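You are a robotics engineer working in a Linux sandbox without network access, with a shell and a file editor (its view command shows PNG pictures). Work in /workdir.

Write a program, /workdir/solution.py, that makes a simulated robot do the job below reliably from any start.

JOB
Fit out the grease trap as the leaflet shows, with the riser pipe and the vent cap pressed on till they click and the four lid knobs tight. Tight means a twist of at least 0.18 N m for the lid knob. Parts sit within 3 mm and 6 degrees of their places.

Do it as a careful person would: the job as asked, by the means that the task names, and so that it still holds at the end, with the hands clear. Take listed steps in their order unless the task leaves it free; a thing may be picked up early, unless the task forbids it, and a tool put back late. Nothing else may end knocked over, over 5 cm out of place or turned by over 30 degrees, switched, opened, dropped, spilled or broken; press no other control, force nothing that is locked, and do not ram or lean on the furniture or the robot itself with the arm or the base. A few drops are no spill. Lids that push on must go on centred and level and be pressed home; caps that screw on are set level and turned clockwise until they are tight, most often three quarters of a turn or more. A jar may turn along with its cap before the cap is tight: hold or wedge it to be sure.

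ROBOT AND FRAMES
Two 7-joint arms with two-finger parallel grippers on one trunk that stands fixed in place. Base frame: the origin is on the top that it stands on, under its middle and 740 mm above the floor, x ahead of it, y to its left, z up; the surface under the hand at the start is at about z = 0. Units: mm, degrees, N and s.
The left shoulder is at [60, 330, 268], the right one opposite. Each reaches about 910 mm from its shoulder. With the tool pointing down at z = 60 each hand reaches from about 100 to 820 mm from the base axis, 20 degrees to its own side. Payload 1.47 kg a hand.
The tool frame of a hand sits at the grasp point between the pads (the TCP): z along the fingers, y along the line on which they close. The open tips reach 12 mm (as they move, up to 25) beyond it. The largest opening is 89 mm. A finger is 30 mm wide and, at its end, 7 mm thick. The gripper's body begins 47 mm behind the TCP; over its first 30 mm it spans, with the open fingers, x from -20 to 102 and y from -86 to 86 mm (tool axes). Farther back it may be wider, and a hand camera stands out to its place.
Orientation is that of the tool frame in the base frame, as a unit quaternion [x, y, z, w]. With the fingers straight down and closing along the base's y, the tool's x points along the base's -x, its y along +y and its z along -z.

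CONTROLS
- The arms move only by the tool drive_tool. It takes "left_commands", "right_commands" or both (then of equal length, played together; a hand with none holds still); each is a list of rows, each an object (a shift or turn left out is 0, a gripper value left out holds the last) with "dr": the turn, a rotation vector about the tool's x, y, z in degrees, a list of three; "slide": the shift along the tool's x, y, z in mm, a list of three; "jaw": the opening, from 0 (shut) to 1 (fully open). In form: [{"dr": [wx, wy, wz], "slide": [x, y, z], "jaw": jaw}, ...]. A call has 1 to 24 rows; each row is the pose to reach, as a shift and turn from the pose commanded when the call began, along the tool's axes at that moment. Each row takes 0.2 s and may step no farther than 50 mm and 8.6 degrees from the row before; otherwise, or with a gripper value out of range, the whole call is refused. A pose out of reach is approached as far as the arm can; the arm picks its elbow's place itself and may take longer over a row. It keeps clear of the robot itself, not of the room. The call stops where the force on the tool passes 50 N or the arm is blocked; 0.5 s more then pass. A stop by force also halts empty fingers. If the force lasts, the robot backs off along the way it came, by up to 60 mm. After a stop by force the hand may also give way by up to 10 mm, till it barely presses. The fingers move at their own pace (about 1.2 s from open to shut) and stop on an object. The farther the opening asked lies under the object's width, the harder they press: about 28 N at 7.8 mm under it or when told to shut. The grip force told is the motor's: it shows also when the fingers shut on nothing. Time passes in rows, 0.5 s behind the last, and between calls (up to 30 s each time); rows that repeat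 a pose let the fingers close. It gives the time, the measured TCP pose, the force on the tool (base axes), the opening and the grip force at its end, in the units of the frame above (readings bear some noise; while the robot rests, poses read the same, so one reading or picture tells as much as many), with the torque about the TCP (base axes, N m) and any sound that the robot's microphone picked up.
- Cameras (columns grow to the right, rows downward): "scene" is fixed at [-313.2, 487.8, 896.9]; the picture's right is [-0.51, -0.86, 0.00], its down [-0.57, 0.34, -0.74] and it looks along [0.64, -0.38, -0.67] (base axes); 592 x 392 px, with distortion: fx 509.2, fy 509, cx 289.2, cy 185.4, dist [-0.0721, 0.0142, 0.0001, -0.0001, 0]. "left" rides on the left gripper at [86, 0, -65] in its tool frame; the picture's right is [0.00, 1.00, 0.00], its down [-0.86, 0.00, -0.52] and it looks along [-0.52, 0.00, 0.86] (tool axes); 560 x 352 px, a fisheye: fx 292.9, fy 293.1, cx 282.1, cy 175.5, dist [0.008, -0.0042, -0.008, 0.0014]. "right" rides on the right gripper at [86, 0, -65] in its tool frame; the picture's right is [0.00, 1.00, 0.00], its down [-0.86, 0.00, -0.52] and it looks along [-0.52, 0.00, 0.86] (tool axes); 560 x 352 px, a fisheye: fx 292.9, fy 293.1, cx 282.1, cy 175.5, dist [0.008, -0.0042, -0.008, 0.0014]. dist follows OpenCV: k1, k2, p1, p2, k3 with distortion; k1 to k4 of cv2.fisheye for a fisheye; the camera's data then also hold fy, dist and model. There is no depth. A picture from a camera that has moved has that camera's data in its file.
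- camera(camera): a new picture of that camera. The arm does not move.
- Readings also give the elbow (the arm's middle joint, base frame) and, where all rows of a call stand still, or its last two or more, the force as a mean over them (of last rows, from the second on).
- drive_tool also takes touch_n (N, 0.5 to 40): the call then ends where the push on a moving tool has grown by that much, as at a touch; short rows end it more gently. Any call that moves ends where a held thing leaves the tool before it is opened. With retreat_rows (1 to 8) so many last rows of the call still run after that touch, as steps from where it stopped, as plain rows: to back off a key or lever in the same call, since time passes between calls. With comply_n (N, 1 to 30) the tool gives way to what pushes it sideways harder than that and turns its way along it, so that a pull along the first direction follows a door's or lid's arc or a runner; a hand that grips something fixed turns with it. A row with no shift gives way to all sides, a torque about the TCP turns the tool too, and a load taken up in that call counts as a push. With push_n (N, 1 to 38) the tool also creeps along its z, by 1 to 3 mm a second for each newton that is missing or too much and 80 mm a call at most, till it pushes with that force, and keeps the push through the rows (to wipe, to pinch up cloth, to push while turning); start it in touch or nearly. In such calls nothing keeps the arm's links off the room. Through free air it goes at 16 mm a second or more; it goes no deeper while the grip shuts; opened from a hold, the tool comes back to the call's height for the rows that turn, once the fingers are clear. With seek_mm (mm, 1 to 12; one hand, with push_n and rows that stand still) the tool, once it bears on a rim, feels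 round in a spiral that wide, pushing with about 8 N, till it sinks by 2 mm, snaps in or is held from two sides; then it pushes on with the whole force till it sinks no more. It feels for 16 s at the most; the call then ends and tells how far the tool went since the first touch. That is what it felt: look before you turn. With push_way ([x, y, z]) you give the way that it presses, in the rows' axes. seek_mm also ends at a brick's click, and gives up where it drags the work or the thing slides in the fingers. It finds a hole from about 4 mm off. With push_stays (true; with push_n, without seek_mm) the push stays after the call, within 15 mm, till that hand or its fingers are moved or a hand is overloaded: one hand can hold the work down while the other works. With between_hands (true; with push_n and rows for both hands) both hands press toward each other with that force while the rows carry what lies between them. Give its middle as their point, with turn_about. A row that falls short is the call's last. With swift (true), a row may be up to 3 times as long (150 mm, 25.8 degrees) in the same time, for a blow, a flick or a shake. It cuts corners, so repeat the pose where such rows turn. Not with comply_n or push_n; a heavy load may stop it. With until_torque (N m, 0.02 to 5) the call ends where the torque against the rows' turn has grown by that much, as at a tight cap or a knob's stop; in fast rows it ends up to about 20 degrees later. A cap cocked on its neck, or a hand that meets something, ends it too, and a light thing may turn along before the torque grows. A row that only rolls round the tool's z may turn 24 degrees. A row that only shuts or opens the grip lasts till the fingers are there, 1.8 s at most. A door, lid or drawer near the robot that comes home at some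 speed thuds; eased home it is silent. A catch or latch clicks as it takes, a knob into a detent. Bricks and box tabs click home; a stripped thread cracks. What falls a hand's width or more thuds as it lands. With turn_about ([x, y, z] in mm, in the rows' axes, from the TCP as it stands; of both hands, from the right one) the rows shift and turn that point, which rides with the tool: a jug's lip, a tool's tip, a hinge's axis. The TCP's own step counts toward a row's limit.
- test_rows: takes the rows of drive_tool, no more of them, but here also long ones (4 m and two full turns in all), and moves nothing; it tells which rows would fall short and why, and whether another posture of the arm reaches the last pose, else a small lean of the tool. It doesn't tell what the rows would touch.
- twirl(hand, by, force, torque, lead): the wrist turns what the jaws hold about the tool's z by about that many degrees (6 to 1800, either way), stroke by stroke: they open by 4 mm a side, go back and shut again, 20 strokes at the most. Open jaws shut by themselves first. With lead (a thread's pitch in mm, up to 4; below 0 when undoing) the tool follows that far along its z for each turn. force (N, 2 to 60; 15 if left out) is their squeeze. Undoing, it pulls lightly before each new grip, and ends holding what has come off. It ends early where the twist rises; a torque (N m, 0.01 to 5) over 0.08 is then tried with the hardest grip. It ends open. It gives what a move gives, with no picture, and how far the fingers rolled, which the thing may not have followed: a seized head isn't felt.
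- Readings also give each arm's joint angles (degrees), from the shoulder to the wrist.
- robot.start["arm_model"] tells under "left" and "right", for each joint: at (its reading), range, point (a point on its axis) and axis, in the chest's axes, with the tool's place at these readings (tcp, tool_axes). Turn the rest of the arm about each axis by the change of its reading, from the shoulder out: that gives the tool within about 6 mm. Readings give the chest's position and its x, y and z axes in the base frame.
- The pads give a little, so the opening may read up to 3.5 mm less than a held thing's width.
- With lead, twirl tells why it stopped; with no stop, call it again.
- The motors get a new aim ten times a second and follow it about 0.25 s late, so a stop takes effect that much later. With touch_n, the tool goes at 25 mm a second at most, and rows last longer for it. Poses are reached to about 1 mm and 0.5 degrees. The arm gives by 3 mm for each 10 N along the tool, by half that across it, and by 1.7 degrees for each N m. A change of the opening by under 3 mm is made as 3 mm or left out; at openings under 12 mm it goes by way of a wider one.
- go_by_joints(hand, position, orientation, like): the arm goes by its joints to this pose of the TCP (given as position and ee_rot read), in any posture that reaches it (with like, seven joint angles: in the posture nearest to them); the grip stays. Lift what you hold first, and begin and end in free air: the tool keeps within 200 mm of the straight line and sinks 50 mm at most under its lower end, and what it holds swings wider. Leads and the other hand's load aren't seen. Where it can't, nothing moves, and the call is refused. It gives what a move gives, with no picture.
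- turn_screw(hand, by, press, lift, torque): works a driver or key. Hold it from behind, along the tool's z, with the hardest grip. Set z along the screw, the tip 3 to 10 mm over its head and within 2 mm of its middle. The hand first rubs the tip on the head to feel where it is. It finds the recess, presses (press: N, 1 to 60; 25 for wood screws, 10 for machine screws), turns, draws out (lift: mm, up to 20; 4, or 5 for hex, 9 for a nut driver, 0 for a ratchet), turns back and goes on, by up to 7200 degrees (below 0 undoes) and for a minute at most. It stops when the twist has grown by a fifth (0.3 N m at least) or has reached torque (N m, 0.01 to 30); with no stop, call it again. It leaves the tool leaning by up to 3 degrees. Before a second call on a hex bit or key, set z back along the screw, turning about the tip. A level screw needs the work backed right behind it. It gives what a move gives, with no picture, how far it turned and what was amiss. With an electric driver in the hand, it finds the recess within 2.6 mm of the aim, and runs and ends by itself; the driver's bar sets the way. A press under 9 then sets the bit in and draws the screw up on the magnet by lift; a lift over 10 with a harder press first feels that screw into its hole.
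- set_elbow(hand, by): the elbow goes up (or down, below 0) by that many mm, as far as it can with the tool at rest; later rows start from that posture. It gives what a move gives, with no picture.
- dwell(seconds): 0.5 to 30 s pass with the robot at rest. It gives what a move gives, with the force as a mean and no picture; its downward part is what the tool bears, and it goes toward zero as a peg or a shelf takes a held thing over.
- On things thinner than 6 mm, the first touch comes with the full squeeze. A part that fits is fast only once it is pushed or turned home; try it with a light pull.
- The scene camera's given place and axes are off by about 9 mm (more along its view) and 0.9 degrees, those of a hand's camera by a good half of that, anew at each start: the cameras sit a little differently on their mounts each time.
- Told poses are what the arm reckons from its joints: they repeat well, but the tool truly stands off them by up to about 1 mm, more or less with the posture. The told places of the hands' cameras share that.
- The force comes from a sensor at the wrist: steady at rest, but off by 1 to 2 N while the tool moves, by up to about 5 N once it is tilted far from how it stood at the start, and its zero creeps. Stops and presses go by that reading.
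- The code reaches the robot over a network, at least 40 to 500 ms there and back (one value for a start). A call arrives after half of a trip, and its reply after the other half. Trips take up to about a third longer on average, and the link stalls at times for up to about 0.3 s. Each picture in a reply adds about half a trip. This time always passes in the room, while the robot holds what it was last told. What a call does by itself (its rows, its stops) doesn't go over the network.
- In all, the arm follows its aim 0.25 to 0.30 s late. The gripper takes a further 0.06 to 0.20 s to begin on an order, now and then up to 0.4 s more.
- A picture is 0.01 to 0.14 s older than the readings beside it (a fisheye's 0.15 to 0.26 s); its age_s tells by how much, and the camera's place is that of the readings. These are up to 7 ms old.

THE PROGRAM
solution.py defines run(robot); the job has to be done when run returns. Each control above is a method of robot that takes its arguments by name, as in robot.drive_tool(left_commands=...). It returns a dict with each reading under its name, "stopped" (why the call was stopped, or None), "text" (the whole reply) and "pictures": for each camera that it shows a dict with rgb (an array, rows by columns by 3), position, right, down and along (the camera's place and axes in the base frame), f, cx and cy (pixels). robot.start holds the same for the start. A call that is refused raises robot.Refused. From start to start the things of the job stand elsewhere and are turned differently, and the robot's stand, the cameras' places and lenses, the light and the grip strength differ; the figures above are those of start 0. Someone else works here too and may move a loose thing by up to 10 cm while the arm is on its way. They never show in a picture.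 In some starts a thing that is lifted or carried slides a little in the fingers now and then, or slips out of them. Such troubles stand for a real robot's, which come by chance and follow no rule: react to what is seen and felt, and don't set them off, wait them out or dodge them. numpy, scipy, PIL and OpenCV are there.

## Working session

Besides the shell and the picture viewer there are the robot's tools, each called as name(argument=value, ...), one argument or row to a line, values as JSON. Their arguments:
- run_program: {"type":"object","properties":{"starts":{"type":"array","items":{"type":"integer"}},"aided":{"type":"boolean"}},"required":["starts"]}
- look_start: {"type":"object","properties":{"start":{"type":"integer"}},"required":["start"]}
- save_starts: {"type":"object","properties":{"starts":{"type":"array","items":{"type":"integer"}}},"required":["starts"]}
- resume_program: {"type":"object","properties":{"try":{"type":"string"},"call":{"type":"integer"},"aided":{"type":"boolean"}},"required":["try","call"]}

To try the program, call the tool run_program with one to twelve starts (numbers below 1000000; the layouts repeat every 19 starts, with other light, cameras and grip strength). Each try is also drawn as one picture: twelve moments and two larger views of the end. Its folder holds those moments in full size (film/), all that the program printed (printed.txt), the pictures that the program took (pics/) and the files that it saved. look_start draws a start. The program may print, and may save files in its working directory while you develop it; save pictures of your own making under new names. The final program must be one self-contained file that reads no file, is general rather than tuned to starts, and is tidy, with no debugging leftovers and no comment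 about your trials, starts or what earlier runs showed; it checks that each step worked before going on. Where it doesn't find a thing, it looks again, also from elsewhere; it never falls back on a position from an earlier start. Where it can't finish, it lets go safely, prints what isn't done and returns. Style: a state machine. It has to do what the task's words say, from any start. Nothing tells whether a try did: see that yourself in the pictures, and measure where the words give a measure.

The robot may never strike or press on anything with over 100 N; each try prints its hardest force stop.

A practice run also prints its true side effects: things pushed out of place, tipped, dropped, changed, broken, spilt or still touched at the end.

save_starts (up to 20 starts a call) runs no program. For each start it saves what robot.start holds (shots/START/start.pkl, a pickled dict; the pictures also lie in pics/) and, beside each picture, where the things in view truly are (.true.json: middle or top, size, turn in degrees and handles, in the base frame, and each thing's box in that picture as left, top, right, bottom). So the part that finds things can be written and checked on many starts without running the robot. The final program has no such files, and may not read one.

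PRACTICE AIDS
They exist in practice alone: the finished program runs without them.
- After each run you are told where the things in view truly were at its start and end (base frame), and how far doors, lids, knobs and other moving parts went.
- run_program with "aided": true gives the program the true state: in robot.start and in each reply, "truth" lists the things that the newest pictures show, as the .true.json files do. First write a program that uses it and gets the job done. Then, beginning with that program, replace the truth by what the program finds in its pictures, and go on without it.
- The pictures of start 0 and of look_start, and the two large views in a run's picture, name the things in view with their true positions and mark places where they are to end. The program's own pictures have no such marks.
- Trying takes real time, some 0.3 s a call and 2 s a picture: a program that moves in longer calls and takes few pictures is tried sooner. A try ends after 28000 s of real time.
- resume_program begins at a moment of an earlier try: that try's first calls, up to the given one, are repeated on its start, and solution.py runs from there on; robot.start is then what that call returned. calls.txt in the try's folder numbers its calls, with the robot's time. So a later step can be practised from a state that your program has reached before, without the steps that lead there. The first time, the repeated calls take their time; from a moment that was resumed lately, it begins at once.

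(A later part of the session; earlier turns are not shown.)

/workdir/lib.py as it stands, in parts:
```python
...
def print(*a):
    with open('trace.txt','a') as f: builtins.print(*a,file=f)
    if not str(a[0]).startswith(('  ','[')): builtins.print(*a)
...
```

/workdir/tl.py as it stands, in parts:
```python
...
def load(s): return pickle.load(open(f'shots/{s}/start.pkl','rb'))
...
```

```bash
cd /workdir && cat src/d_view.py src/e_fit.py; cat devrun.py devlog.py h2.py
```

```text
# ---------------------------------------------------------------------------
# Hand cameras and their pictures
# ---------------------------------------------------------------------------

WOOD = np.array([1.125, 1.0, 0.845])         # the table's colour under white light


class Camera:
    """A fisheye on a gripper; its mount and colour balance are refined by calibrate()."""

    def __init__(self, picture):
        self.focal = np.array([picture["f"], picture["fy"]])
        self.centre = np.array([picture["cx"], picture["cy"]])
        self.series = np.r_[np.asarray(picture["dist"])[::-1], 1.0]
        self.size = np.array(picture["rgb"].shape[1::-1])
        self.mount = NOMINAL_MOUNT
        self.gains = np.ones(3)

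    def pixels(self, points):
        radius = np.hypot(points[..., 0], points[..., 1]) + 1e-9
        angle = np.arctan2(radius, points[..., 2])
        bent = angle * np.polyval(self.series, np.minimum(angle, 1.3) ** 2)
        return self.centre + self.focal * points[..., :2] * (bent / radius)[..., None]

    def rays(self, pixels):
        xy = (pixels - self.centre) / self.focal
        angle = bent = np.linalg.norm(xy, axis=-1, keepdims=True) + 1e-9
        for _ in range(4):
            angle = bent / np.polyval(self.series, angle ** 2)
        return np.concatenate([xy * np.sin(angle) / bent, np.cos(angle)], axis=-1)

    def covers(self, pixels, border=3):
        inside = np.all((pixels > border) & (pixels < self.size - 1 - border), axis=-1)
        return inside & (np.linalg.norm((pixels - self.centre) / self.focal, axis=-1) < 1.02)


def sample(image, pixels):
    shape = pixels.shape[:-1]
    grid = pixels.reshape(-1, shape[-1], 2).astype(np.float32)
    values = cv2.remap(image, grid, None, cv2.INTER_LINEAR, borderMode=cv2.BORDER_REPLICATE)
    return values.reshape(shape + image.shape[2:])


class View:
    """One picture, with the tool pose and opening it was taken at."""

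    def __init__(self, camera, rgb, tool, opening, load=()):
        self.camera, self.rgb, self.tool, self.opening = camera, rgb, tool, opening
        self.gripper = moved(fingers(opening) + PALM[:1] + list(load), tool)

    @property
    def eye(self):
        return self.tool @ self.camera.mount

    def project(self, points):
        return self.camera.pixels(apply(inv(self.eye), points))

    def on_plane(self, pixels, z):
        eye = self.eye
        way = self.camera.rays(np.asarray(pixels, float)) @ eye[:3, :3].T
        return eye[:3, 3] + way * (z - eye[2, 3]) / way[..., 2:]

    def sees(self, points, solids=(), grow=1.5):
        """Which points are in the picture and hidden neither by the gripper nor by the solids."""
        seen = self.camera.covers(self.project(points))
        for solid in [*self.gripper, *solids]:
            seen[seen] = ~solid.hides(points[seen], self.eye[:3, 3], grow)
        return seen

    def clear_pixels(self, solids=(), grow=2.5):
        """A mask of the pixels that show neither the gripper nor the solids."""
        grid = np.stack(np.meshgrid(*(np.arange(1, n, 3) for n in self.camera.size)), axis=-1).astype(float)
        eye = self.eye
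        far = eye[:3, 3] + 1500 * self.camera.rays(grid) @ eye[:3, :3].T
        clear = self.camera.covers(grid)
        for solid in [*self.gripper, *solids]:
            clear[clear] = ~solid.hides(far[clear], eye[:3, 3], grow)
        return cv2.resize(clear.astype(np.float32), tuple(self.camera.size))

    @cached_property
    def tones(self):
        """The picture in logarithms of balanced colour."""
        smooth = cv2.GaussianBlur(self.rgb.astype(np.float32), (0, 0), 0.7)
        return np.log(smooth * self.camera.gains.astype(np.float32) + 12)

    def share(self, colour):
        """How far each pixel has the named colour, from 0 to 1."""
        level = self.tones[..., 1]
        red, yellow = self.tones[..., 0] - level, level - self.tones[..., 2]
        plain = ramp(red, -0.15, -0.08) * ramp(yellow, -0.25, -0.15)
        return {
            "red": lambda: ramp(red, 0.35, 0.6) * ramp(yellow, 0.35, 0.2),
            "orange": lambda: ramp(red, 0.4, 0.55) * ramp(yellow, 0.25, 0.4),
            "yellow": lambda: ramp(yellow, 0.45, 0.65) * ramp(red, 0.55, 0.4),
            "green": lambda: ramp(red, -0.08, -0.15) * ramp(yellow, -0.08, 0),
            "blue": lambda: ramp(yellow, -0.15, -0.3),
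            "wood": lambda: ramp(red + yellow, 0.1, 0.17) * ramp(red, 0.4, 0.3) * ramp(yellow, 0.6, 0.45),
            "paper": lambda: ramp(red + yellow, 0.22, 0.14) * plain,
            "grey": lambda: ramp(red + yellow, 0.16, 0.08) * plain,
            "dark": lambda: ramp(cv2.blur(level, (41, 41)) - level, 0.15, 0.5),
            "black": lambda: plain * ramp(yellow, 0.6, 0.4) * np.maximum(
                ramp(np.percentile(level[::4, ::4], 70) - level, 0.25, 0.8), 0.8 * ramp(red + yellow, 0.16, 0.08)),
        }[colour]().astype(np.float32)


def plane_grid(z, step, x=(-80, 720), y=(-960, 960)):
    X, Y = np.meshgrid(np.arange(*x, step), np.arange(*y, step), indexing="ij")
    return np.stack([X, Y, np.full(X.shape, z)], axis=-1).astype(float)


def search_edges(view, tones, edges, reach):
    """Looks across each predicted edge for the nearest strong one.

    Gives the pixels found, the normals, and a strength from 0 to 1."""
    pixels = view.project(edges[:, :3])
    along = unit(view.project(edges[:, :3] + 0.5 * edges[:, 3:]) - pixels)
    normal = along[:, ::-1] * (-1, 1)
    offsets = np.arange(-reach - 1.5, reach + 1.51, 0.5)
    across = pixels[:, None] + offsets[:, None] * normal[:, None]
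    profile = sum(sample(tones, across + side * along[:, None]) for side in (-1.2, 0, 1.2)) / 3
    change = profile[:, 4:] - profile[:, :-4]
    grey = change.mean(axis=-1)
    slope = np.sqrt(grey ** 2 + 1.5 * ((change - grey[..., None]) ** 2).sum(axis=-1))
    peak = (slope[:, 1:-1] >= slope[:, :-2]) & (slope[:, 1:-1] > slope[:, 2:])
    strength = slope[:, 1:-1] ** 2 / (slope[:, 1:-1] ** 2 + 0.12 ** 2)
    best = np.argmax(peak * strength * np.exp(-(offsets[3:-3] / reach) ** 2), axis=1)
    rows = np.arange(len(edges))
    a, b, c = (slope[rows, best + k] for k in range(3))
    offset = offsets[3:-3][best] + 0.25 * np.clip((a - c) / np.minimum(a - 2 * b + c, -1e-6), -1, 1)
    return pixels + offset[:, None] * normal, normal, (peak * strength)[rows, best]


# ---------------------------------------------------------------------------
# Calibration of a hand camera against the table's grain and its own fingers
# ---------------------------------------------------------------------------

def balance_colours(camera, views):
    """Wood is the most common warm colour around the robot; it serves as the colour reference."""
    grid = plane_grid(0, 12, (0, 640), (-450, 450)).reshape(-1, 3)
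    colours = np.vstack([sample(v.rgb, v.project(grid[v.sees(grid)])[None])[0] for v in views]).astype(float)
    colours = colours[(colours.max(axis=1) < 250) & (colours.min(axis=1) > 50)]
    warmth = colours[:, 0] / colours[:, 2]
    low, high = np.percentile(warmth, (60, 88))
    wood = colours[(warmth >= low) & (warmth <= high)]
    camera.gains = WOOD / np.median(wood / wood[:, 1:2], axis=0)


def is_wood(tones):
    red, blue = tones[..., 0] - tones[..., 1], tones[..., 1] - tones[..., 2]
    return (red > -0.03) & (red < 0.27) & (blue > -0.02) & (blue < 0.47)


def match_grain(views, reach, step=1.5, half=10):
    """Spots on the table that two views both show, as rows (view, view, pixel, pixel)."""
    grid = plane_grid(0, step)
    maps = []
    for view in views:
        pixels = view.project(grid)
        tones = sample(view.tones, pixels)
        steep = unit(view.eye[:3, 3] - grid)[..., 2] > 0.55
        usable = (sample(view.clear_pixels(), pixels) > 0.99) & steep & is_wood(cv2.blur(tones, (5, 5)))
        usable = cv2.erode(usable.astype(np.uint8), np.ones((2 * half + 1,) * 2))
        edge = half + reach + 1
        usable[:edge] = usable[-edge:] = usable[:, :edge] = usable[:, -edge:] = 0
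        grain = tones[..., 1] + tones[..., 2]
        maps.append((cv2.GaussianBlur(grain, (0, 0), 0.8) - cv2.GaussianBlur(grain, (0, 0), 4), usable))
    matches = []
    for i, j in itertools.combinations(range(len(views)), 2):
        spots = cv2.goodFeaturesToTrack(maps[i][0], 50, 0.02, 14, mask=maps[i][1] & maps[j][1], blockSize=7)
        for col, row in [] if spots is None else spots[:, 0].astype(int):
            patch, field_ = (maps[k][0][row - n:row + n + 1, col - n:col + n + 1] for k, n in ((i, half), (j, half + reach)))
            score = cv2.matchTemplate(field_, patch, cv2.TM_CCOEFF_NORMED)
            r, c = np.unravel_index(score.argmax(), score.shape)
            if score[r, c] < 0.75 or min(r, c) == 0 or max(r, c) == 2 * reach:
                continue
            n = score[r - 1:r + 2, c - 1:c + 2].astype(float)
            mixed = (n[2, 2] + n[0, 0] - n[0, 2] - n[2, 0]) / 4
            curve = np.array([[n[2, 1] + n[0, 1] - 2 * n[1, 1], mixed], [mixed, n[1, 2] + n[1, 0] - 2 * n[1, 1]]])
            if np.linalg.eigvalsh(curve)[1] < -0.02:
                move = np.array([r, c]) - reach - np.linalg.solve(curve, [n[2, 1] - n[0, 1], n[1, 2] - n[1, 0]]) / 2
                spot = grid[row, col]
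                matches.append([i, j, *views[i].project(spot), *views[j].project(spot + [*move * step, 0])])
    return np.array(matches).reshape(-1, 6)


def finger_outline(opening):
    """The straight outlines of the open fingers as the camera sees them."""
    edges = []
    for s in (-1, 1):
        pad = s * opening / 2 + 0.6
        edges += [line((16, pad + 3 * s, 9.05), (16, pad + 6 * s, 9.05), 0.4),
                  line((10, pad, 10.3), (-10, pad, 10.3), 1.5),
                  line((-14.25, pad, 6), (-14.25, pad, -10), 1.5),
                  line((16, pad + 6.4 * s, 8), (16, pad + 6.4 * s, 0), 1.0)]
    return np.vstack(edges)


def calibrate(camera, views):
    """Refines the camera's mount; gives the median mismatch on the table in mm."""
    balance_colours(camera, views)
    tools = np.array([view.tool for view in views])
    blend = View(camera, np.percentile([view.rgb for view in views], 75, axis=0), np.eye(4), views[0].opening)
    edges = finger_outline(np.mean([view.opening for view in views]))
    six = np.zeros(6)
    for reach, finger_reach in ((13, 0), (4, 7), (0, 3)):
        if reach:
            matches = match_grain(views, reach)
            pairs = [(matches[:, k].astype(int), camera.rays(matches[:, 2 + 2 * k:4 + 2 * k])) for k in (0, 1)]
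        found, normal, strength = search_edges(blend, blend.tones, edges, max(finger_reach, 1))

        def misfit(six):
            mount = NOMINAL_MOUNT @ twist(six)
            spots = []
            for index, rays in pairs:
                eyes = (tools @ mount)[index]
                way = (eyes[:, :3, :3] @ rays[..., None])[..., 0]
                spots.append(eyes[:, :2, 3] - way[:, :2] * eyes[:, 2:3, 3] / way[:, 2:])
            off = np.sum((camera.pixels(apply(inv(mount), edges[:, :3])) - found) * normal, axis=1)
            return np.r_[(spots[0] - spots[1]).ravel(), off * strength * bool(finger_reach), six / [60, 60, 60, 6, 6, 6]]

        weights = np.r_[np.full(2 * len(matches), min(1, 100 / max(len(matches), 1))), np.ones(len(edges) + 6)]
        fit = least_squares(misfit, six, f_scale=0.7,
                            loss=lambda z: weights * np.array([np.log1p(z), 1 / (1 + z), -1 / (1 + z) ** 2]))
        six = fit.x
        camera.mount = NOMINAL_MOUNT @ twist(six)
    return np.median(np.abs(fit.fun[:2 * len(matches)])) if len(matches) > 40 else np.inf


# ---------------------------------------------------------------------------
# Fitting a model's edges to pictures
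# ---------------------------------------------------------------------------

@dataclass
class Model:
    """A thing in its own frame: origin in the middle of its foot, z up."""
    name: str
    solids: list
    edges: np.ndarray
    barrels: list = field(default_factory=list)     # cylinders whose flanks count as edges
    marks: list = field(default_factory=list)       # pairs of points and a colour that tell its ends apart
    painted: int = None                             # how many of the solids bear its colour, if not all

    @cached_property
    def skin(self):
        return skin(self.solids, 12)

    @cached_property
    def middle(self):
        return (self.skin.min(axis=0) + self.skin.max(axis=0)) / 2

    @cached_property
    def paint(self):
        """Points just under its coloured surface."""
        points = skin(self.solids[:self.painted], 6 if self.painted else 12)
        return points + 0.15 * ((points.min(axis=0) + points.max(axis=0)) / 2 - points)

    def outline(self, T, view, others=()):
        """The edges that view shows of the model at T, in the model's frame."""
        eye = apply(inv(T), view.eye[:3, 3])
        edges = np.vstack([self.edges] + [flanks(barrel, eye) for barrel in self.barrels])
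        seen = view.sees(apply(T, edges[:, :3]), others)
        for solid in self.solids:
            seen[seen] = ~solid.hides(edges[seen, :3], eye, -0.45)
        return edges[seen]


def placed(T, edges):
    return np.hstack([apply(T, edges[:, :3]), edges[:, 3:] @ T[:3, :3].T])


# How far a fit may move a pose: shifts in mm, then turns in degrees.
SLIDE = np.array([20, 20, 0, 0, 0, 0])
PLANAR = np.array([20, 20, 0, 0, 0, 20])
LEVEL = np.array([20, 20, 10, 0, 0, 20])
FREE = np.array([20, 20, 10, 5, 5, 20])


def fit_pose(model, T, views, freedom, reaches=(6, 4, 2.5, 2), others=(), axes=np.eye(3)):
    """Moves the model from T onto the edges in the views.

    Gives the pose and its support, the share of its visible edges that the pictures bear out."""
    free = np.asarray(freedom) > 0
    stiffness = np.diag(1 / np.asarray(freedom, float)[free] ** 2)
    tones = [view.tones for view in views]
    total, support = np.zeros(6), 0.0
    for reach in reaches:
        centre = apply(T, model.middle)
        rows, misses, strengths = [], [], []
        for view, tone in zip(views, tones):
            edges = placed(T, model.outline(T, view, others))
            if len(edges) < 8:
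                continue
            found, normal, strength = search_edges(view, tone, edges, reach)
            pixels = view.project(edges[:, :3])
            slope = np.stack([np.sum((view.project(edges[:, :3] + step) - pixels) * normal, axis=1)
                              for step in np.eye(3)], axis=1)
            rows.append(np.hstack([slope @ axes, np.radians(np.cross(edges[:, :3] - centre, slope)) @ axes]))
            misses.append(np.sum((found - pixels) * normal, axis=1))
            strengths.append(strength)
        if not rows:
            return T, 0.0
        J, miss, strength = np.vstack(rows)[:, free], np.concatenate(misses), np.concatenate(strengths)
        step = np.zeros(free.sum())
        for scale in np.geomspace(reach, reach / 3, 5):
            weight = strength / (1 + ((miss - J @ step) / scale) ** 2) ** 2
            step = np.linalg.solve((J.T * weight) @ J + stiffness, (J.T * weight) @ miss - stiffness @ total[free])
        support = float(np.mean(strength * np.exp(-((miss - J @ step) / 1.2) ** 2)))
        six = np.zeros(6)
        six[free] = step
        total += six
        frame = pose(centre, axes)
        T = frame @ twist(six) @ inv(frame) @ T
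    return T, support


import os, time, traceback, builtins
def print(*a):
    with open('trace.txt','a') as f: builtins.print(*a,file=f)
    if not str(a[0]).startswith(('  ','[')): builtins.print(*a)
_G = {}
NM = {'grease trap tank':'tank','inlet baffle':'inlet baffle','outlet baffle':'outlet baffle','strainer basket':'basket','trap lid':'lid','riser pipe':'riser','lid knob':'knob','vent cap':'cap','leaflet':'leaflet'}
def _last(key):
    for n,k,r in reversed(_G['robot']._log):
        if r.get(key) is not None: return r[key]
def trace(tag, who, info='', T=None):
    rb=_G.get('robot')
    if rb is None: return
    calls=_G.get('base',0)+sum(1 for n,k,r in rb._log if n not in('start','note'))
    if tag=='state':
        print('[%d t%.0f cpu%.0f] %s %s'%(calls,_last('time_s'),time.process_time(),who.state.name,who.thing.name if who.thing else ''))
        if _G.get('save',True):
            hs=[who]+who.hands
            for h in hs: h.robot=None
            _G.setdefault('cps',{})[calls]=_pickle.dumps(_plain(who))
            for h in hs: h.robot=rb
        if who.state.name==_G.get('stop'): who.state=State.FINISH
        return
    if tag=='plan':
        p=who; print('   plan',p.hand.name,'lean',p.grip.lean,'w',p.grip.width,'cost %.1f (%.1f %.1f)'%(p.cost,p.pick.cost,p.place.cost),'op',p.pick.opening,p.place.opening,'seat' if p.seat is not None else 'spot',p.goal[:3,3].round(),'tilt %d'%tilt(p.goal)); return
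    extra=''
    if tag in('twirl','twist'):
        yaw=lambda:[(t['yaw'],t['centre'][2]) for t in (_last('truth') or []) if 'knob' in t['name'] and np.linalg.norm(who.tool[:2,3]-t['centre'][:2])<15]
        extra=str(yaw())
        if tag=='twist':
            if not _G.get('probe'): return
            who.open_to(0); ms=[]
            for k in range(8):
                who.drive([{'dr':[0,0,0.75]},{'dr':[0,0,1.5]}]); ms.append(round(who.moment[2],2))
            extra+=' %s mean %.2f then %s'%(ms,np.mean(ms[2:]),yaw())
    if T is not None:
        name=who.name.replace('closed ',''); C=apply(T,MODELS[name].middle); extra='at %s t%.1f'%(C.round(1),tilt(T))
        tr=[t for t in (_last('truth') or []) if NM.get(t['name'])==name]
        if tr:
            t=min(tr,key=lambda t:np.linalg.norm(C-t['centre'])); extra+=' err %s true t%s'%((C-t['centre']).round(1),t['tilt'])
            if name not in ROUND_PARTS: extra+=' dyaw %.1f'%wrap(bearing(T)-t['yaw'],180 if name not in('tank','lid') else 360)
    print('   %d'%calls,tag,who.name,str(info).replace('np.float64',''),extra)
def _plain(job):
    sc=job.scene; idx=lambda t: None if t not in sc.things else sc.things.index(t)
    tr=job.transfer
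    return dict(things=[dict(vars(t),model=t.name) for t in sc.things],scene={k:v for k,v in vars(sc).items() if k in('table','bare')},
        solids={k:[(s.frame,s.half,s.round) for s in getattr(sc,k)] for k in('boards','racks','clutter')},
        hands=[dict({k:v for k,v in vars(h).items() if k not in('robot','arm','camera','load')},load=idx(h.load),mount=h.camera.mount,gains=h.camera.gains) for h in job.hands],
        job={k:v for k,v in vars(job).items() if isinstance(v,(int,float,str,bool))},state=job.state.name,thing=idx(job.thing),surveys=job.eyes.surveys,
        transfer=tr and dict(hand=job.hands.index(tr.hand),grip=vars(tr.grip),pick=vars(tr.pick),place=vars(tr.place),seat=tr.seat))
def _restore(job,d):
    sc=job.scene; th=lambda i: None if i is None else sc.things[i]
    sc.things=sc.things[:len(d['things'])]
    for t,v in zip(sc.things,d['things']): vars(t).update(v,model=MODELS[v['model']])
    vars(sc).update(d['scene']); vars(sc).update({k:[Solid(*s) for s in v] for k,v in d['solids'].items()})
    for h,v in zip(job.hands,d['hands']):
        v=dict(v); h.camera.mount,h.camera.gains=v.pop('mount'),v.pop('gains'); vars(h).update(v,load=th(v['load']))
    vars(job).update(d['job']); job.state=State[d['state']]; job.thing=th(d['thing']); job.eyes.surveys=d['surveys']; t=d['transfer']
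    job.transfer=t and Transfer(job.hands[t['hand']],Grip(**t['grip']),Reach(**t['pick']),Reach(**t['place']),t['seat'])
def run(robot):
    np.set_printoptions(suppress=True,precision=2,linewidth=170)
    rb=_G['robot']=Logged(robot); cfg=eval(open('/workdir/cfg.txt').read()); _G.update(cfg)
    try:
        if cfg.get('resume'):
            d,call=cfg['resume']; _G['base']=call; first=_pickle.load(open(f'/workdir/runs/{d}/first.pkl','rb')); rb.start=first
            open('base.txt','w').write(str(call))
            _G['cps']={k:v for k,v in _pickle.load(open(f'/workdir/runs/{d}/cps.pkl','rb')).items() if k<=call}
        _pickle.dump(rb.start,open('first.pkl','wb'))
        job=Job(rb)
        if cfg.get('resume'): _restore(job,_pickle.loads(_G['cps'][call]))
        if cfg.get('hook'): exec(open('/workdir/'+cfg['hook']).read(),dict(globals(),job=job,rb=rb))
        else: job.run()
    except Exception: traceback.print_exc(); print(traceback.format_exc())
    finally:
        rb.save(); _pickle.dump(_G.get('cps',{}),open('cps.pkl','wb'))
import pickle as _pickle
class Logged:
    def __init__(s,robot):
        s._r=robot; s.start=robot.start; s.Refused=robot.Refused; s._log=[('start',{},robot.start)]
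    def __getattr__(s,name):
        f=getattr(s._r,name)
        def call(**kw):
            try: r=f(**kw)
            except s._r.Refused as e:
                s._log.append((name,kw,{'refused':str(e)})); raise
            s._log.append((name,kw,r)); return r
        return call
    def note(s,tag,**kw): s._log.append(('note',dict(tag=tag,**kw),{}))
    def save(s):
        out=[]
        for n,k,r in s._log:
            r=dict(r)
            if r.get('pictures'):
                r['pictures']={c:dict(p,rgb=cv2.imencode('.png',p['rgb'])[1]) for c,p in r['pictures'].items()}
            out.append((n,k,r))
        _pickle.dump(out,open('log.pkl','wb'))
# deliberate drop: cfg drop=(share of the way, lowering in mm)
share,dz=_G['drop']; thing=job.thing; hand=job.transfer.hand; reach=job.transfer.place
tr=lambda:[(t['name'],t['centre'],t['yaw'],t['tilt']) for t in _last('truth') if NM.get(t['name'])==thing.name]
if share>=1: job.mover.go(hand,reach.above,reach.posture)
else:
    p=hand.aim[:3,3]+share*(reach.above[:3,3]-hand.aim[:3,3]); hand.move(pose(p,hand.aim[:3,:3])); hand.arrival=hand.aim
if dz: hand.move(raised(hand.aim,-dz),20)
hand.open_to(hand.opening+14); hand.open_to(0); hand.rest()
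try: job.check_load(hand)
except Setback as e: print(e)
hand.rise(); hand.open_to(FULL_OPENING)
job.state=State.LOCATE; trace('state',job)
for far,n in ((0,3),(110,3)):
    job.eyes.look_at(thing,n,far); print('  truth',tr())
print('rest',tr())
```

```bash
cd /workdir && echo "dict()" > cfg.txt && ls runs | tr '\n' ' '; echo; grep -l slipped runs/*/trace.txt; for f in $(grep -l slipped runs/0{1,2}[0-3]*/trace.txt); do echo "== $f"; grep -n -B4 -A7 "slipped" $f | cut -c1-190 | head -30; done 2>/dev/null | head -150
```

```text
002_start12 003_start0 004_start0 005_start0 006_start2 007_start0 007_start1 007_start10 007_start13 007_start17 007_start3 007_start4 007_start5 007_start6 007_start7 008_start0 009_start38 010_start38 011_start38 012_start38 013_start38 014_start19 014_start28 015_start19 016_start4 017_start4 018_start4 019_start19 019_start23 019_start28 019_start32 020_start19 021_start19 022_start61 022_start66 023_start58 023_start59 023_start62 023_start65 023_start68 023_start69 023_start71 023_start72 023_start73 023_start75 023_start79 023_start80 024_start69 025_start69 026_start69 027_start69 
runs/019_start23/trace.txt
runs/023_start65/trace.txt
runs/023_start72/trace.txt
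runs/023_start75/trace.txt
runs/023_start80/trace.txt
runs/024_start69/trace.txt
runs/025_start69/trace.txt
runs/026_start69/trace.txt
runs/027_start69/trace.txt
== runs/023_start65/trace.txt
37-   91 way riser (2.0, (6.0)) at [ 135.3 -118.9   18.5] t89.9 err [ 0.3  1.1 -0.5] true t92
38-   94 gripped left 35.7 
39-[96 t268 cpu106] SET_DOWN riser
40-   100 load riser [(0.53, [-3.4, 0.6, -0.2, -0.0, -0.0, 0.0]), (0.74, [-4.3, 0.6, 2.2, -0.0, 2.9, 0.0])] at [603.3 287.4 206.1] t3.0 err [-0.7  0.4  0.1] true t2
41:Setback in SET_DOWN: the riser slipped out of the fingers
42-[101 t280 cpu107] RECOVER riser
43-[102 t282 cpu107] LOCATE riser
44-   109 inspect riser [(0.4, 0.59), (0.13, 0.21), (0.02, 0.05), (0.0, 0.01)] at [576.  191.9  26. ] t180.0
45-   109 way riser (1.0, (1.0)) at [576.  191.9  26. ] t180.0
46-   115 inspect riser [(0.43, 0.52), (0.07, 0.14), (0.02, 0.04), (0.26, 0.52)] at [576.1 191.9  26. ] t180.0
47-   115 way riser (0.0, (1.0)) at [576.1 191.9  26. ] t180.0
48-[115 t311 cpu111] PLAN riser
--
75-[166 t444 cpu131] PICK riser
76-   171 refit riser (0.6, 0.78, 0.4) at [604.9 216.5  26. ] t0.0 err [-0.1  0.5  0. ] true t0
77-   171 way riser (1.0, (5.0)) at [604.9 216.5  26. ] t0.0 err [-0.1  0.5  0. ] true t0
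78-   174 gripped left 36.0 
79:Setback in PICK: the riser slipped out of the fingers
80-[176 t471 cpu131] RECOVER riser
81-[176 t471 cpu131] LOCATE riser
82-   182 inspect riser [(0.37, 0.53), (0.09, 0.17), (0.07, 0.14), (0.26, 0.53)] at [604.  216.1  26. ] t0.0 err [0.  0.1 0. ] true t0
83-   182 way riser (0.0, (0.0)) at [604.  216.1  26. ] t0.0 err [0.  0.1 0. ] true t0
84-[182 t483 cpu133] PLAN riser
85-   plan left lean 0 w 37 cost 4.1 (1.9 2.1) op 56 48 seat [ 335. -250.   60.] tilt 0
86-[182 t483 cpu134] PICK riser
== runs/023_start72/trace.txt
26-   67 gripped right 35.6 
27-[69 t186 cpu76] SET_DOWN riser
28-Setback in SET_DOWN: the right hand was stopped on its way: stopped (right hand): the held thing left the tool; the commanded pose is now the measured one
29-[72 t194 cpu76] RECOVER riser
30:Setback in RECOVER: the riser slipped out of the fingers
31-[72 t194 cpu76] RECOVER riser
32-[72 t194 cpu76] LOCATE riser
33-   79 inspect riser [(0.0, 0.01)] at [ 561.7 -705.5   26. ] t0.5 err [124.7 677.5 747. ] true t92
34-   88 inspect riser [(0.07, 0.28), (0.07, 0.27), (0.0, 0.02)] at [ 341.7 -738.6   26. ] t180.0 err [-95.3 644.4 747. ] true t92
35-   141 way riser (0.5, (0.5)) at [ -11.8 -313.2   -0.8] t174.5 err [-448.8 1069.8  720.2] true t92
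36-   147 inspect riser [(0.02, 0.17)] at [  -4.8 -310.6   -0.8] t174.5 err [-441.8 1072.4  720.2] true t92
37-   157 inspect riser [(0.08, 0.22), (0.07, 0.16), (0.06, 0.15), (0.04, 0.11), (0.04, 0.21)] at [  -6.3 -308.8   26. ] t180.0 err [-443.3 1074.2  747. ] true t92
== runs/023_start75/trace.txt
40-   101 gripped left 37.2 
41-[103 t240 cpu72] INSERT riser
42-Setback in INSERT: the left hand was stopped on its way: stopped (left hand): the held thing left the tool; the commanded pose is now the measured one
43-[104 t241 cpu72] RECOVER riser
44:Setback in RECOVER: the riser slipped out of the fingers
45-[104 t241 cpu72] RECOVER riser
46-[104 t241 cpu72] LOCATE riser
47-   110 inspect riser [(0.14, 0.21), (0.14, 0.23), (0.0, 0.05)] at [619.3  88.5  19.3] t90.0 err [13.3  1.5  0.3] true t92
48-   119 inspect riser [(0.48, 0.55), (0.1, 0.13), (0.0, 0.07)] at [606.5  87.5  19.3] t90.0 err [0.5 0.5 0.3] true t92
49-   119 way riser (0.1, (0.1)) at [606.5  87.5  19.3] t90.0 err [0.5 0.5 0.3] true t92
50-   126 inspect riser [(0.37, 0.46), (0.06, 0.11), (0.25, 0.46)] at [607.1  87.6  19.3] t90.0 err [1.1 0.6 0.3] true t92
51-   126 way riser (3.0, (3.1)) at [607.1  87.6  19.3] t90.0 err [1.1 0.6 0.3] true t92
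== runs/023_start80/trace.txt
97-   205 gripped left 12.2 
98-[207 t460 cpu90] INSERT outlet baffle
99-Setback in INSERT: the left hand was stopped on its way: stopped (left hand): the held thing left the tool; the commanded pose is now the measured one
100-[208 t462 cpu90] RECOVER outlet baffle
101:Setback in RECOVER: the outlet baffle slipped out of the fingers
102-[208 t462 cpu90] RECOVER outlet baffle
103-[208 t462 cpu90] LOCATE outlet baffle
104-   214 inspect outlet baffle [(0.0, 0.09)] at [362.1 130.2  49. ] t0.2 err [14.1 36.2 -3. ] true t27 dyaw 2.7
105-   223 inspect outlet baffle [(0.0, 0.1)] at [368.5 131.5  49. ] t0.2 err [20.5 37.5 -3. ] true t27 dyaw 1.7
106-   284 inspect outlet baffle [(0.05, 0.16), (0.0, 0.18)] at [ 630.3 -819.1   49. ] t0.0 err [ 282.3 -913.1   -3. ] true t27 dyaw 66.8
107-   293 inspect outlet baffle [(0.0, 0.27)] at [ 686.5 -683.9   49. ] t0.0 err [ 338.5 -777.9   -3. ] true t27 dyaw 75.0
108-Setback in LOCATE: the outlet baffle is nowhere to be seen
```

```bash
cd /workdir && cat t30.py dv2.py rl.py sim0.py mklib.sh q1.py
```

```text
from dv2 import *
import time,sys
cases=[('023_start80',208,[211,214],'outlet baffle'),('023_start80',208,[217,220,223],'outlet baffle')]
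for d,name in (('025_start69','inlet baffle'),('026_start69','inlet baffle'),('027_start69','basket')):
    cases+=[(d,9999,slice(0,3),name),(d,9999,slice(3,6),name)]
ims=[]
for d,call,idx,name in cases:
    V,cps,R,first=runviews('runs/'+d); job=jobat(first,cps,call); sc=job.scene; thing=sc.named(name)[0]
    views=[V[i] for i in idx] if isinstance(idx,list) else [V[k] for k in sorted(V)][idx]
    tr=[t for t in views[-1].truth if lib.NM.get(t['name'])==name]
    others=sc.solids([thing]); t0=time.time()
    near=np.linalg.norm(plane_grid(0,CELL)[...,:2]-thing.centre[:2],axis=-1)<250
    clouds=colour_clouds(SIGNS[name][0].colour,views,others,sc.table&near,2); t1=time.time()
    print(d,name,'true',[(t['centre'],t['yaw'],t['tilt']) for t in tr],'clouds',[(len(c),c.mean(0).round()) for c in clouds])
    for c in clouds[:1]:
        G=tumbled_poses(thing.model,c,views,others); t2=time.time()
        if not G: continue
        fits=match(thing.model,G,views,others,np.array([20,20,20,15,15,20]))
        print('   ',len(G),[(round(s,2),apply(T,thing.model.middle).round(),round(tilt(T))) for T,s in fits[:3]],'t %.1f %.1f %.1f'%(t1-t0,t2-t1,time.time()-t2))
from dv import *
import lib
def runviews(d):
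    """views of a full run, keyed by call number, with the calibrated cameras and checkpoints"""
    L=readlog(d); first=pickle.load(open(d+'/first.pkl','rb')); cams={h:Camera(first['pictures'][h]) for h in HANDS}
    cps={k:pickle.loads(v) for k,v in pickle.load(open(d+'/cps.pkl','rb')).items()}
    for h,v in zip(HANDS,cps[max(cps)]['hands']): cams[h].mount,cams[h].gains=v['mount'],v['gains']
    V={}; i=int(open(d+'/base.txt').read()) if os.path.exists(d+'/base.txt') else 0; R={}
    for n,k,r in L:
        if n not in('start','note'): i+=1
        R[i]=(n,k,r)
        if 'left_position' in r: last=r
        if n=='camera' and k['camera'] in HANDS:
            h=k['camera']; v=View(cams[h],r['pictures'][h]['rgb'],tool_of(last,h),last[h+'_opening']); v.hand=h; v.truth=r.get('truth'); V[i]=v
    return V,cps,R,first
class Fake:
    Refused=ZeroDivisionError
    def __init__(s,start): s.start=start
def jobat(first,cps,call):
    job=Job(Fake(first)); lib._restore(job,cps[max(k for k in cps if k<=call)]); return job
def lab(v,t,z=1):
    im=cv2.resize(v.rgb[...,::-1],None,fx=z,fy=z,interpolation=cv2.INTER_CUBIC); cv2.putText(im,str(t),(4,16),0,0.55,(0,255,255),2); return im
import pickle,cv2,numpy as np
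def readlog(d):
    L=pickle.load(open(d+'/log.pkl','rb'))
    for n,k,r in L:
        for c,p in (r.get('pictures') or {}).items(): p['rgb']=cv2.imdecode(p['rgb'],1)
    return L
from dv import *
import functools; print=functools.partial(print,flush=True)
import json,glob
class FakeRobot:
    def __init__(s,n): s.start=pickle.load(open(f'shots/{n}/start.pkl','rb'))
def truth_of(s):
    th={}
    for f in glob.glob(f'shots/{s}/pics/*.true.json'):
        for t in json.load(open(f))['things']: th[(t['name'],tuple(t['centre']))]=t
    return list(th.values())
def true_pose(t,flip=False):
    n=NM[t['name']]; m=MODELS[n]; C=np.array(t['centre'],float)
    if n=='leaflet': return flat(*C[:2],0,t['yaw']+90)@shift(x=-96.5)
    if t['tilt']>30: return pose(C)@turn(z=t['yaw']+180*flip)@turn(y=90)@pose(-m.middle)
    return flat(*C[:2],t['foot_top_z'][0],t['yaw'])
def make(s,flip=False):
    r=FakeRobot(s); hands=[Hand(r,h) for h in HANDS]; sc=Scene(); sc.clutter=[]; tr=truth_of(s)
    for t in tr:
        n=NM.get(t['name'])
        if n:
            th=[x for x in sc.named(n) if x.pose is None]
            if th: th[0].pose=true_pose(t,flip)
        elif 'board' in t['name'] and 'size' in t: sc.boards.append(box(t['size'][0]/2,t['size'][1]/2,(0,8)).moved(flat(*t['centre'][:2],0,t['yaw'])))
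    for th in sc.things:
        if 'baffle' in th.name: sc.racks.append(box(9.5,54,(0,25)).moved(th.pose))
    g=plane_grid(0,CELL); y0=sc.tank.pose[1,3]
    sc.table=(g[...,0]>-60)&(g[...,0]<718)&(g[...,1]>min(-420,y0-600))&(g[...,1]<max(420,y0+520)); sc.bare=sc.table.copy()
    for b in sc.boards: sc.bare&=b.distance(g+UP)>0
    for h in hands: h.joints=REST; h.parked=True
    return sc,hands,Planner(sc,hands)
def desc(p): return '%s lean%d cost %.1f(%.1f,%.1f) op%d'%(p.hand.name[0],p.grip.lean,p.cost,p.pick.cost,p.place.cost,p.pick.opening)+('' if p.seat is not None else ' ->spot %s t%d'%(p.goal[:2,3].round(),tilt(p.goal)))
if __name__=='__main__':
  for s in map(int,sys.argv[1:]):
    for flip in (0,1):
        sc,hands,P=make(s,flip); print('START',s,flip,[t.name for t in sc.things if t.pose is None])
        for n in ['riser','inlet baffle','outlet baffle','basket','lid','knob','cap'][:1 if flip else 9]:
            for th in sc.named(n):
                if th.pose is None: continue
                for k in range(4):
                    t0=time.time(); h,vs=P.vantages(th,hands,2); t1=time.time(); p=P.next_transfer(th)
                    (not p or p.cost>11 or len(vs)<2 or k>1 or (k and n!='riser')) and print('  ',n,'vant',h.name[0],len(vs),'%.1fs'%(t1-t0),desc(p) if p else 'NO PLAN !!!!!','%.1fs'%(time.time()-t1))
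                    if not p: break
                    for a in hands: a.parked=a is not p.hand; a.joints=REST
                    for q,load in ((p.pick.posture,None),(p.place.posture,th)):
                        p.hand.load,p.hand.load_pose=load,inv(p.grip.tool); q0=p.hand.joints; r=next(P.routes(p.hand,q),None); p.hand.joints=q
                        if r is None: print('      route None',q0.round(),q.round())
                    p.hand.load=None
                    th.pose=p.goal
                    if p.seat is not None:
                        th.seat=p.seat; sc.put(sc.tank,sc.tank.pose)
                        if n=='lid': sc.close_tank()
                        if n in('knob','cap','riser'):
                            h,r=P.from_above(th,(0,0,{'knob':7,'cap':18.5,'riser':52}[n]),{'knob':(44,27),'cap':(0,0),'riser':(25,25)}[n]); h or print('NO SCREW',n)
                        break
cd /workdir; cat src/[a-y]_*.py devlog.py devrun.py > lib.$$.tmp && mv lib.$$.tmp lib.py
import pickle,sys,numpy as np
L=pickle.load(open(f'runs/{sys.argv[1]}/log.pkl','rb')); a,b=int(sys.argv[2]),int(sys.argv[3])
import os
base=int(open(f'runs/{sys.argv[1]}/base.txt').read()) if os.path.exists(f'runs/{sys.argv[1]}/base.txt') else 0
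L=[x for x in L if x[0]!='note']
for i,(n,k,r) in enumerate(L):
    i+=base
    if a<=i<=b:
        h=k.get('hand') or k.get('camera') or ('left' if 'left_commands' in k else 'right')
        kk={x:v for x,v in k.items() if x not in('left_commands','right_commands','like','orientation','position','hand','push_way')}
        rows=k.get(h+'_commands')
        if rows: kk['rows']=(len(rows),{x:np.round(v,1).tolist() for x,v in rows[-1].items()})
        if 'position' in k: kk['to']=np.round(k['position']).tolist()
        if 'refused' in r: print(i,n,h,kk,'REFUSED',r['refused'][:260]); continue
        extra=[l for l in r['text'].split('\n') if not l.startswith(('left_','right_','chest','time_s'))]
        print(i,n,h,kk,'t',r.get('time_s'),r.get(h+'_position'),np.round(r.get(h+'_joint angles',0)).tolist(),'F',r.get(h+'_ft_force'),'op',r.get(h+'_opening'),' | '.join(extra)[:230])
print([ (i+base,r['heard']) for i,(n,k,r) in enumerate(L) if r.get('heard')])
```

```bash
cd /workdir && cat ed.py simall.sh dv.py; cat > t31.py <<'E'
import pickle,glob,numpy as np
for d in sorted(glob.glob('runs/023_*')):
    L=[x for x in pickle.load(open(d+'/log.pkl','rb')) if x[0]!='note']; out=[]; cur=None
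    for n,k,r in L:
        if 'refused' in r or 'left_position' not in r: continue
        held=[h for h in('left','right') if r[h+'_grasp_force']>10 and r[h+'_opening']>5]
        if n=='go_by_joints' and k['hand'] in held:
            z=r[k['hand']+'_position'][2]
            if cur is None: cur=[[],t0]
            cur[0].append(int(z))
        elif cur: out.append('%s %.0fs'%(cur[0],t0-cur[1])); cur=None
        t0=r['time_s']
    print(d[-2:],' | '.join(out[:7]))
E
python3 t31.py
```

```text
def edit(p,*pairs):
    p='/workdir/'+p; s=open(p).read()
    for a,b in pairs:
        assert s.count(a)==1,(p,a,s.count(a))
        s=s.replace(a,b)
    open(p,'w').write(s)
cd /workdir; sh mklib.sh
OMP_NUM_THREADS=1 python3 sim0.py 0 2 4 6 8 10 12 14 16 > s1.txt 2>&1 &
OMP_NUM_THREADS=1 python3 sim0.py 1 3 5 7 9 11 13 15 17 18 > s2.txt 2>&1; wait; cat s1.txt s2.txt | grep -v "riser.* lean-\?[0-9]* cost [3-7]\.\|outlet baffle" | sed 's/vant [lr] 2 0\..s//'
import os; os.system('sh /workdir/mklib.sh')
from lib import *
from rl import readlog
import builtins,lib; print=lib.print=builtins.print
import pickle,time,sys
np.set_printoptions(suppress=True,precision=2,linewidth=170)
def tool_of(r,h): return pose(r[h+'_position'],Rotation.from_quat(r[h+'_ee_rot']).as_matrix())
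def dataset(d,cal=True):
    L=readlog(d); cams={h:Camera(L[0][2]['pictures'][h]) for h in HANDS}; V=[]; note={}; truth=None
    for n,k,r in L:
        if 'left_position' in r: last=r
        if n=='note':
            note=k
            if k['tag']=='truth': truth=k['things']
        if n=='camera' and k['camera'] in HANDS:
            h=k['camera']; v=View(cams[h],r['pictures'][h]['rgb'],tool_of(last,h),last[h+'_opening']); v.hand=h; v.note=note; v.tag=note.get('tag'); v.truth=r.get('truth'); V.append(v)
    if cal:
        f=d+'/cal.pkl'
        if not os.path.exists(f):
            for h in HANDS: calibrate(cams[h],[v for v in V if v.hand==h and v.tag=='survey'])
            pickle.dump({h:(c.mount,c.gains) for h,c in cams.items()},open(f,'wb'))
        for h,(m,g) in pickle.load(open(f,'rb')).items(): cams[h].mount,cams[h].gains=m,g
    return V,cams,truth,L
def six(T): return np.r_[T[:3,3],rotvec(T)]
DS=[f'runs/007_start{s}' for s in [0,1,3,4,5,6,7,10,13,17]]
def rect(v,T,ra,rb,res,grid=20,gain=1):
    # plane z=0 of T
    A,B=np.meshgrid(np.arange(ra[0],ra[1],res*np.sign(ra[1]-ra[0])),np.arange(rb[0],rb[1],res*np.sign(rb[1]-rb[0])))
    uv=v.project(apply(T,np.stack([A,B,0*A],-1))).astype(np.float32)
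    im=cv2.remap(v.rgb,uv,None,cv2.INTER_CUBIC)[...,::-1].copy()
    im=(255*(im/255.)**(1/gain)).astype(np.uint8); ov=im.copy()
    for x in range(-1000,1000,grid):
        i=np.argmin(abs(A[0]-x))
        if abs(A[0,i]-x)<res: cv2.line(ov,(i,0),(i,9999),(255,255,0),1); cv2.putText(im,str(x),(i+1,10),0,0.33,(0,0,255),1)
        i=np.argmin(abs(B[:,0]-x))
        if abs(B[i,0]-x)<res: cv2.line(ov,(0,i),(9999,i),(255,255,0),1); cv2.putText(im,str(x),(0,i-1),0,0.33,(0,0,255),1)
    return cv2.addWeighted(im,0.8,ov,0.2,0)
def grid(ims,c,name='v.png'):
    h=max(i.shape[0] for i in ims); w=max(i.shape[1] for i in ims)
    ims=[np.pad(i,((0,h-i.shape[0]),(0,w-i.shape[1]),(0,0))) for i in ims]
    while len(ims)%c: ims.append(ims[0]*0)
    cv2.imwrite('/workdir/'+name,np.vstack([np.hstack(ims[k:k+c]) for k in range(0,len(ims),c)]))
def draw(v,items,zoom=3,size=None,centre=None,gain=1.0):
    P=[v.project(apply(T,m.outline(T,v)[:,:3])) for m,T in items]
    A=np.vstack(P) if P else np.zeros((0,2))
    if centre is None: centre=(A.min(0)+A.max(0))/2 if len(A) else np.array([280,176])
    if size is None: size=(np.ptp(A,axis=0)+16) if len(A) else (100,100)
    size=np.array(size,float)*np.ones(2); o=np.array(centre)-size/2
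    im=cv2.warpAffine(v.rgb[...,::-1],np.array([[zoom,0,-o[0]*zoom],[0,zoom,-o[1]*zoom]]),tuple((size*zoom).astype(int)),flags=cv2.INTER_CUBIC)
    im=(255*(im/255.)**(1/gain)).astype(np.uint8)
    for k,p in enumerate(P):
        for x,y in (p-o)*zoom: cv2.circle(im,(int(x*16),int(y*16)),12,[(255,0,255),(0,255,0),(255,255,0)][k%3],-1,cv2.LINE_AA,4)
    return im
def fitdims(make,p,T,views,freedom,reaches=(4,3,2,2,1.5),sig=3.0):
    # make(params)->Model ; joint fit of dims and pose (world-frame twist about T origin)
    names=list(p); x=np.r_[[p[n] for n in names],np.zeros(6)].astype(float); x0=x.copy(); n=len(names)
    P=lambda x: pose(T[:3,3])@twist(x[n:])@pose(rotation=T[:3,:3])
    def alledges(x,v):
        m=make(**dict(zip(names,x))); eye=apply(inv(P(x)),v.eye[:3,3])
        return placed(P(x),np.vstack([m.edges]+[flanks(b,eye,1e9) if 0 else np.vstack([flanks(b,eye,b.half[2]*2/8.01)]) for b in m.barrels])),m
    for reach in reaches:
        data=[]
        for v in views:
            E,m=alledges(x,v); seen=v.sees(E[:,:3])
            for s in moved(m.solids,P(x)): seen&=~s.hides(E[:,:3],v.eye[:3,3],-0.45)
            if seen.sum()>5: data.append((v,seen,*search_edges(v,v.tones,E[seen],reach)))
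        def res(x): return np.concatenate([np.sum((v.project(alledges(x,v)[0][seen,:3])-f)*nn,1)*np.sqrt(s) for v,seen,f,nn,s in data]+[(x-x0)[:n]/sig,x[n:]/(np.array(freedom)+1e-4)/3])
        r=least_squares(res,x,loss='soft_l1',f_scale=0.3,max_nfev=6); x=r.x
    print({a:round(float(b),2) for a,b in zip(names,x)},'pose',P(x)[:3,3],rotvec(P(x)),'res',np.median(abs(r.fun)).round(2))
    return make(**dict(zip(names,x))),P(x)
def L(a,b,n): 
    return line(a,b,np.linalg.norm(np.subtract(a,b))/(n+.01))
def RC(x,y,z,n,m,x0=0):
    c=[(x0-x,-y,z),(x0+x,-y,z),(x0+x,y,z),(x0-x,y,z)]
    return np.vstack([L(c[i-1],c[i],n if i%2 else m) for i in range(4)])
def WF(x,y,z0,z1,n,m,k):
    return np.vstack([RC(x,y,z0,n,m),RC(x,y,z1,n,m)]+[L((a*x,b*y,z0),(a*x,b*y,z1),k) for a in(-1,1) for b in (-1,1)])
NM={'grease trap tank':'tank','inlet baffle':'inlet baffle','outlet baffle':'outlet baffle','strainer basket':'basket','trap lid':'lid','riser pipe':'riser','lid knob':'knob','vent cap':'cap','leaflet':'leaflet'}
58 [518, 232] 7s | [229] 6s | [284] 4s | [292] 7s | [287] 2s | [224] 6s | [217, 218] 4s
59 [426, 222] 6s | [232] 5s | [471, 228] 6s | [285] 3s | [291] 5s | [287] 2s | [224] 5s
62 [228] 3s | [471, 229] 6s | [284] 3s | [292] 5s | [287] 2s | [223] 4s | [386, 218] 6s
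65 [218] 3s | [524, 232] 8s | [471, 221] 6s | [509, 228] 6s | [472, 229] 4s | [283] 2s | [291] 3s
68 [217] 3s | [228] 4s | [472, 239] 4s | [284] 2s | [292] 5s | [287] 2s | [224] 2s
69 [618, 228] 6s | [229] 6s | [284] 4s | [292] 4s | [287] 7s | [223] 6s | [214] 2s
71 [232] 3s | [229] 2s | [284] 3s | [292] 4s | [286] 4s | [235] 3s | [235, 217] 5s
72 [586, 375] 6s
73 [770, 770, 450, 232] 8s | [284] 3s | [292] 5s | [287] 2s | [224] 2s | [217] 3s | [219] 6s
75 [472, 472, 472, 232] 11s | [218] 2s | [228] 4s | [471, 229] 3s | [284] 2s | [292] 3s | [287] 2s
79 [218] 5s | [229] 4s | [472, 229] 8s | [284] 2s | [292] 3s | [287] 6s | [224] 6s
80 [222] 3s | [231] 5s | [472, 228] 6s | [284] 2s
```

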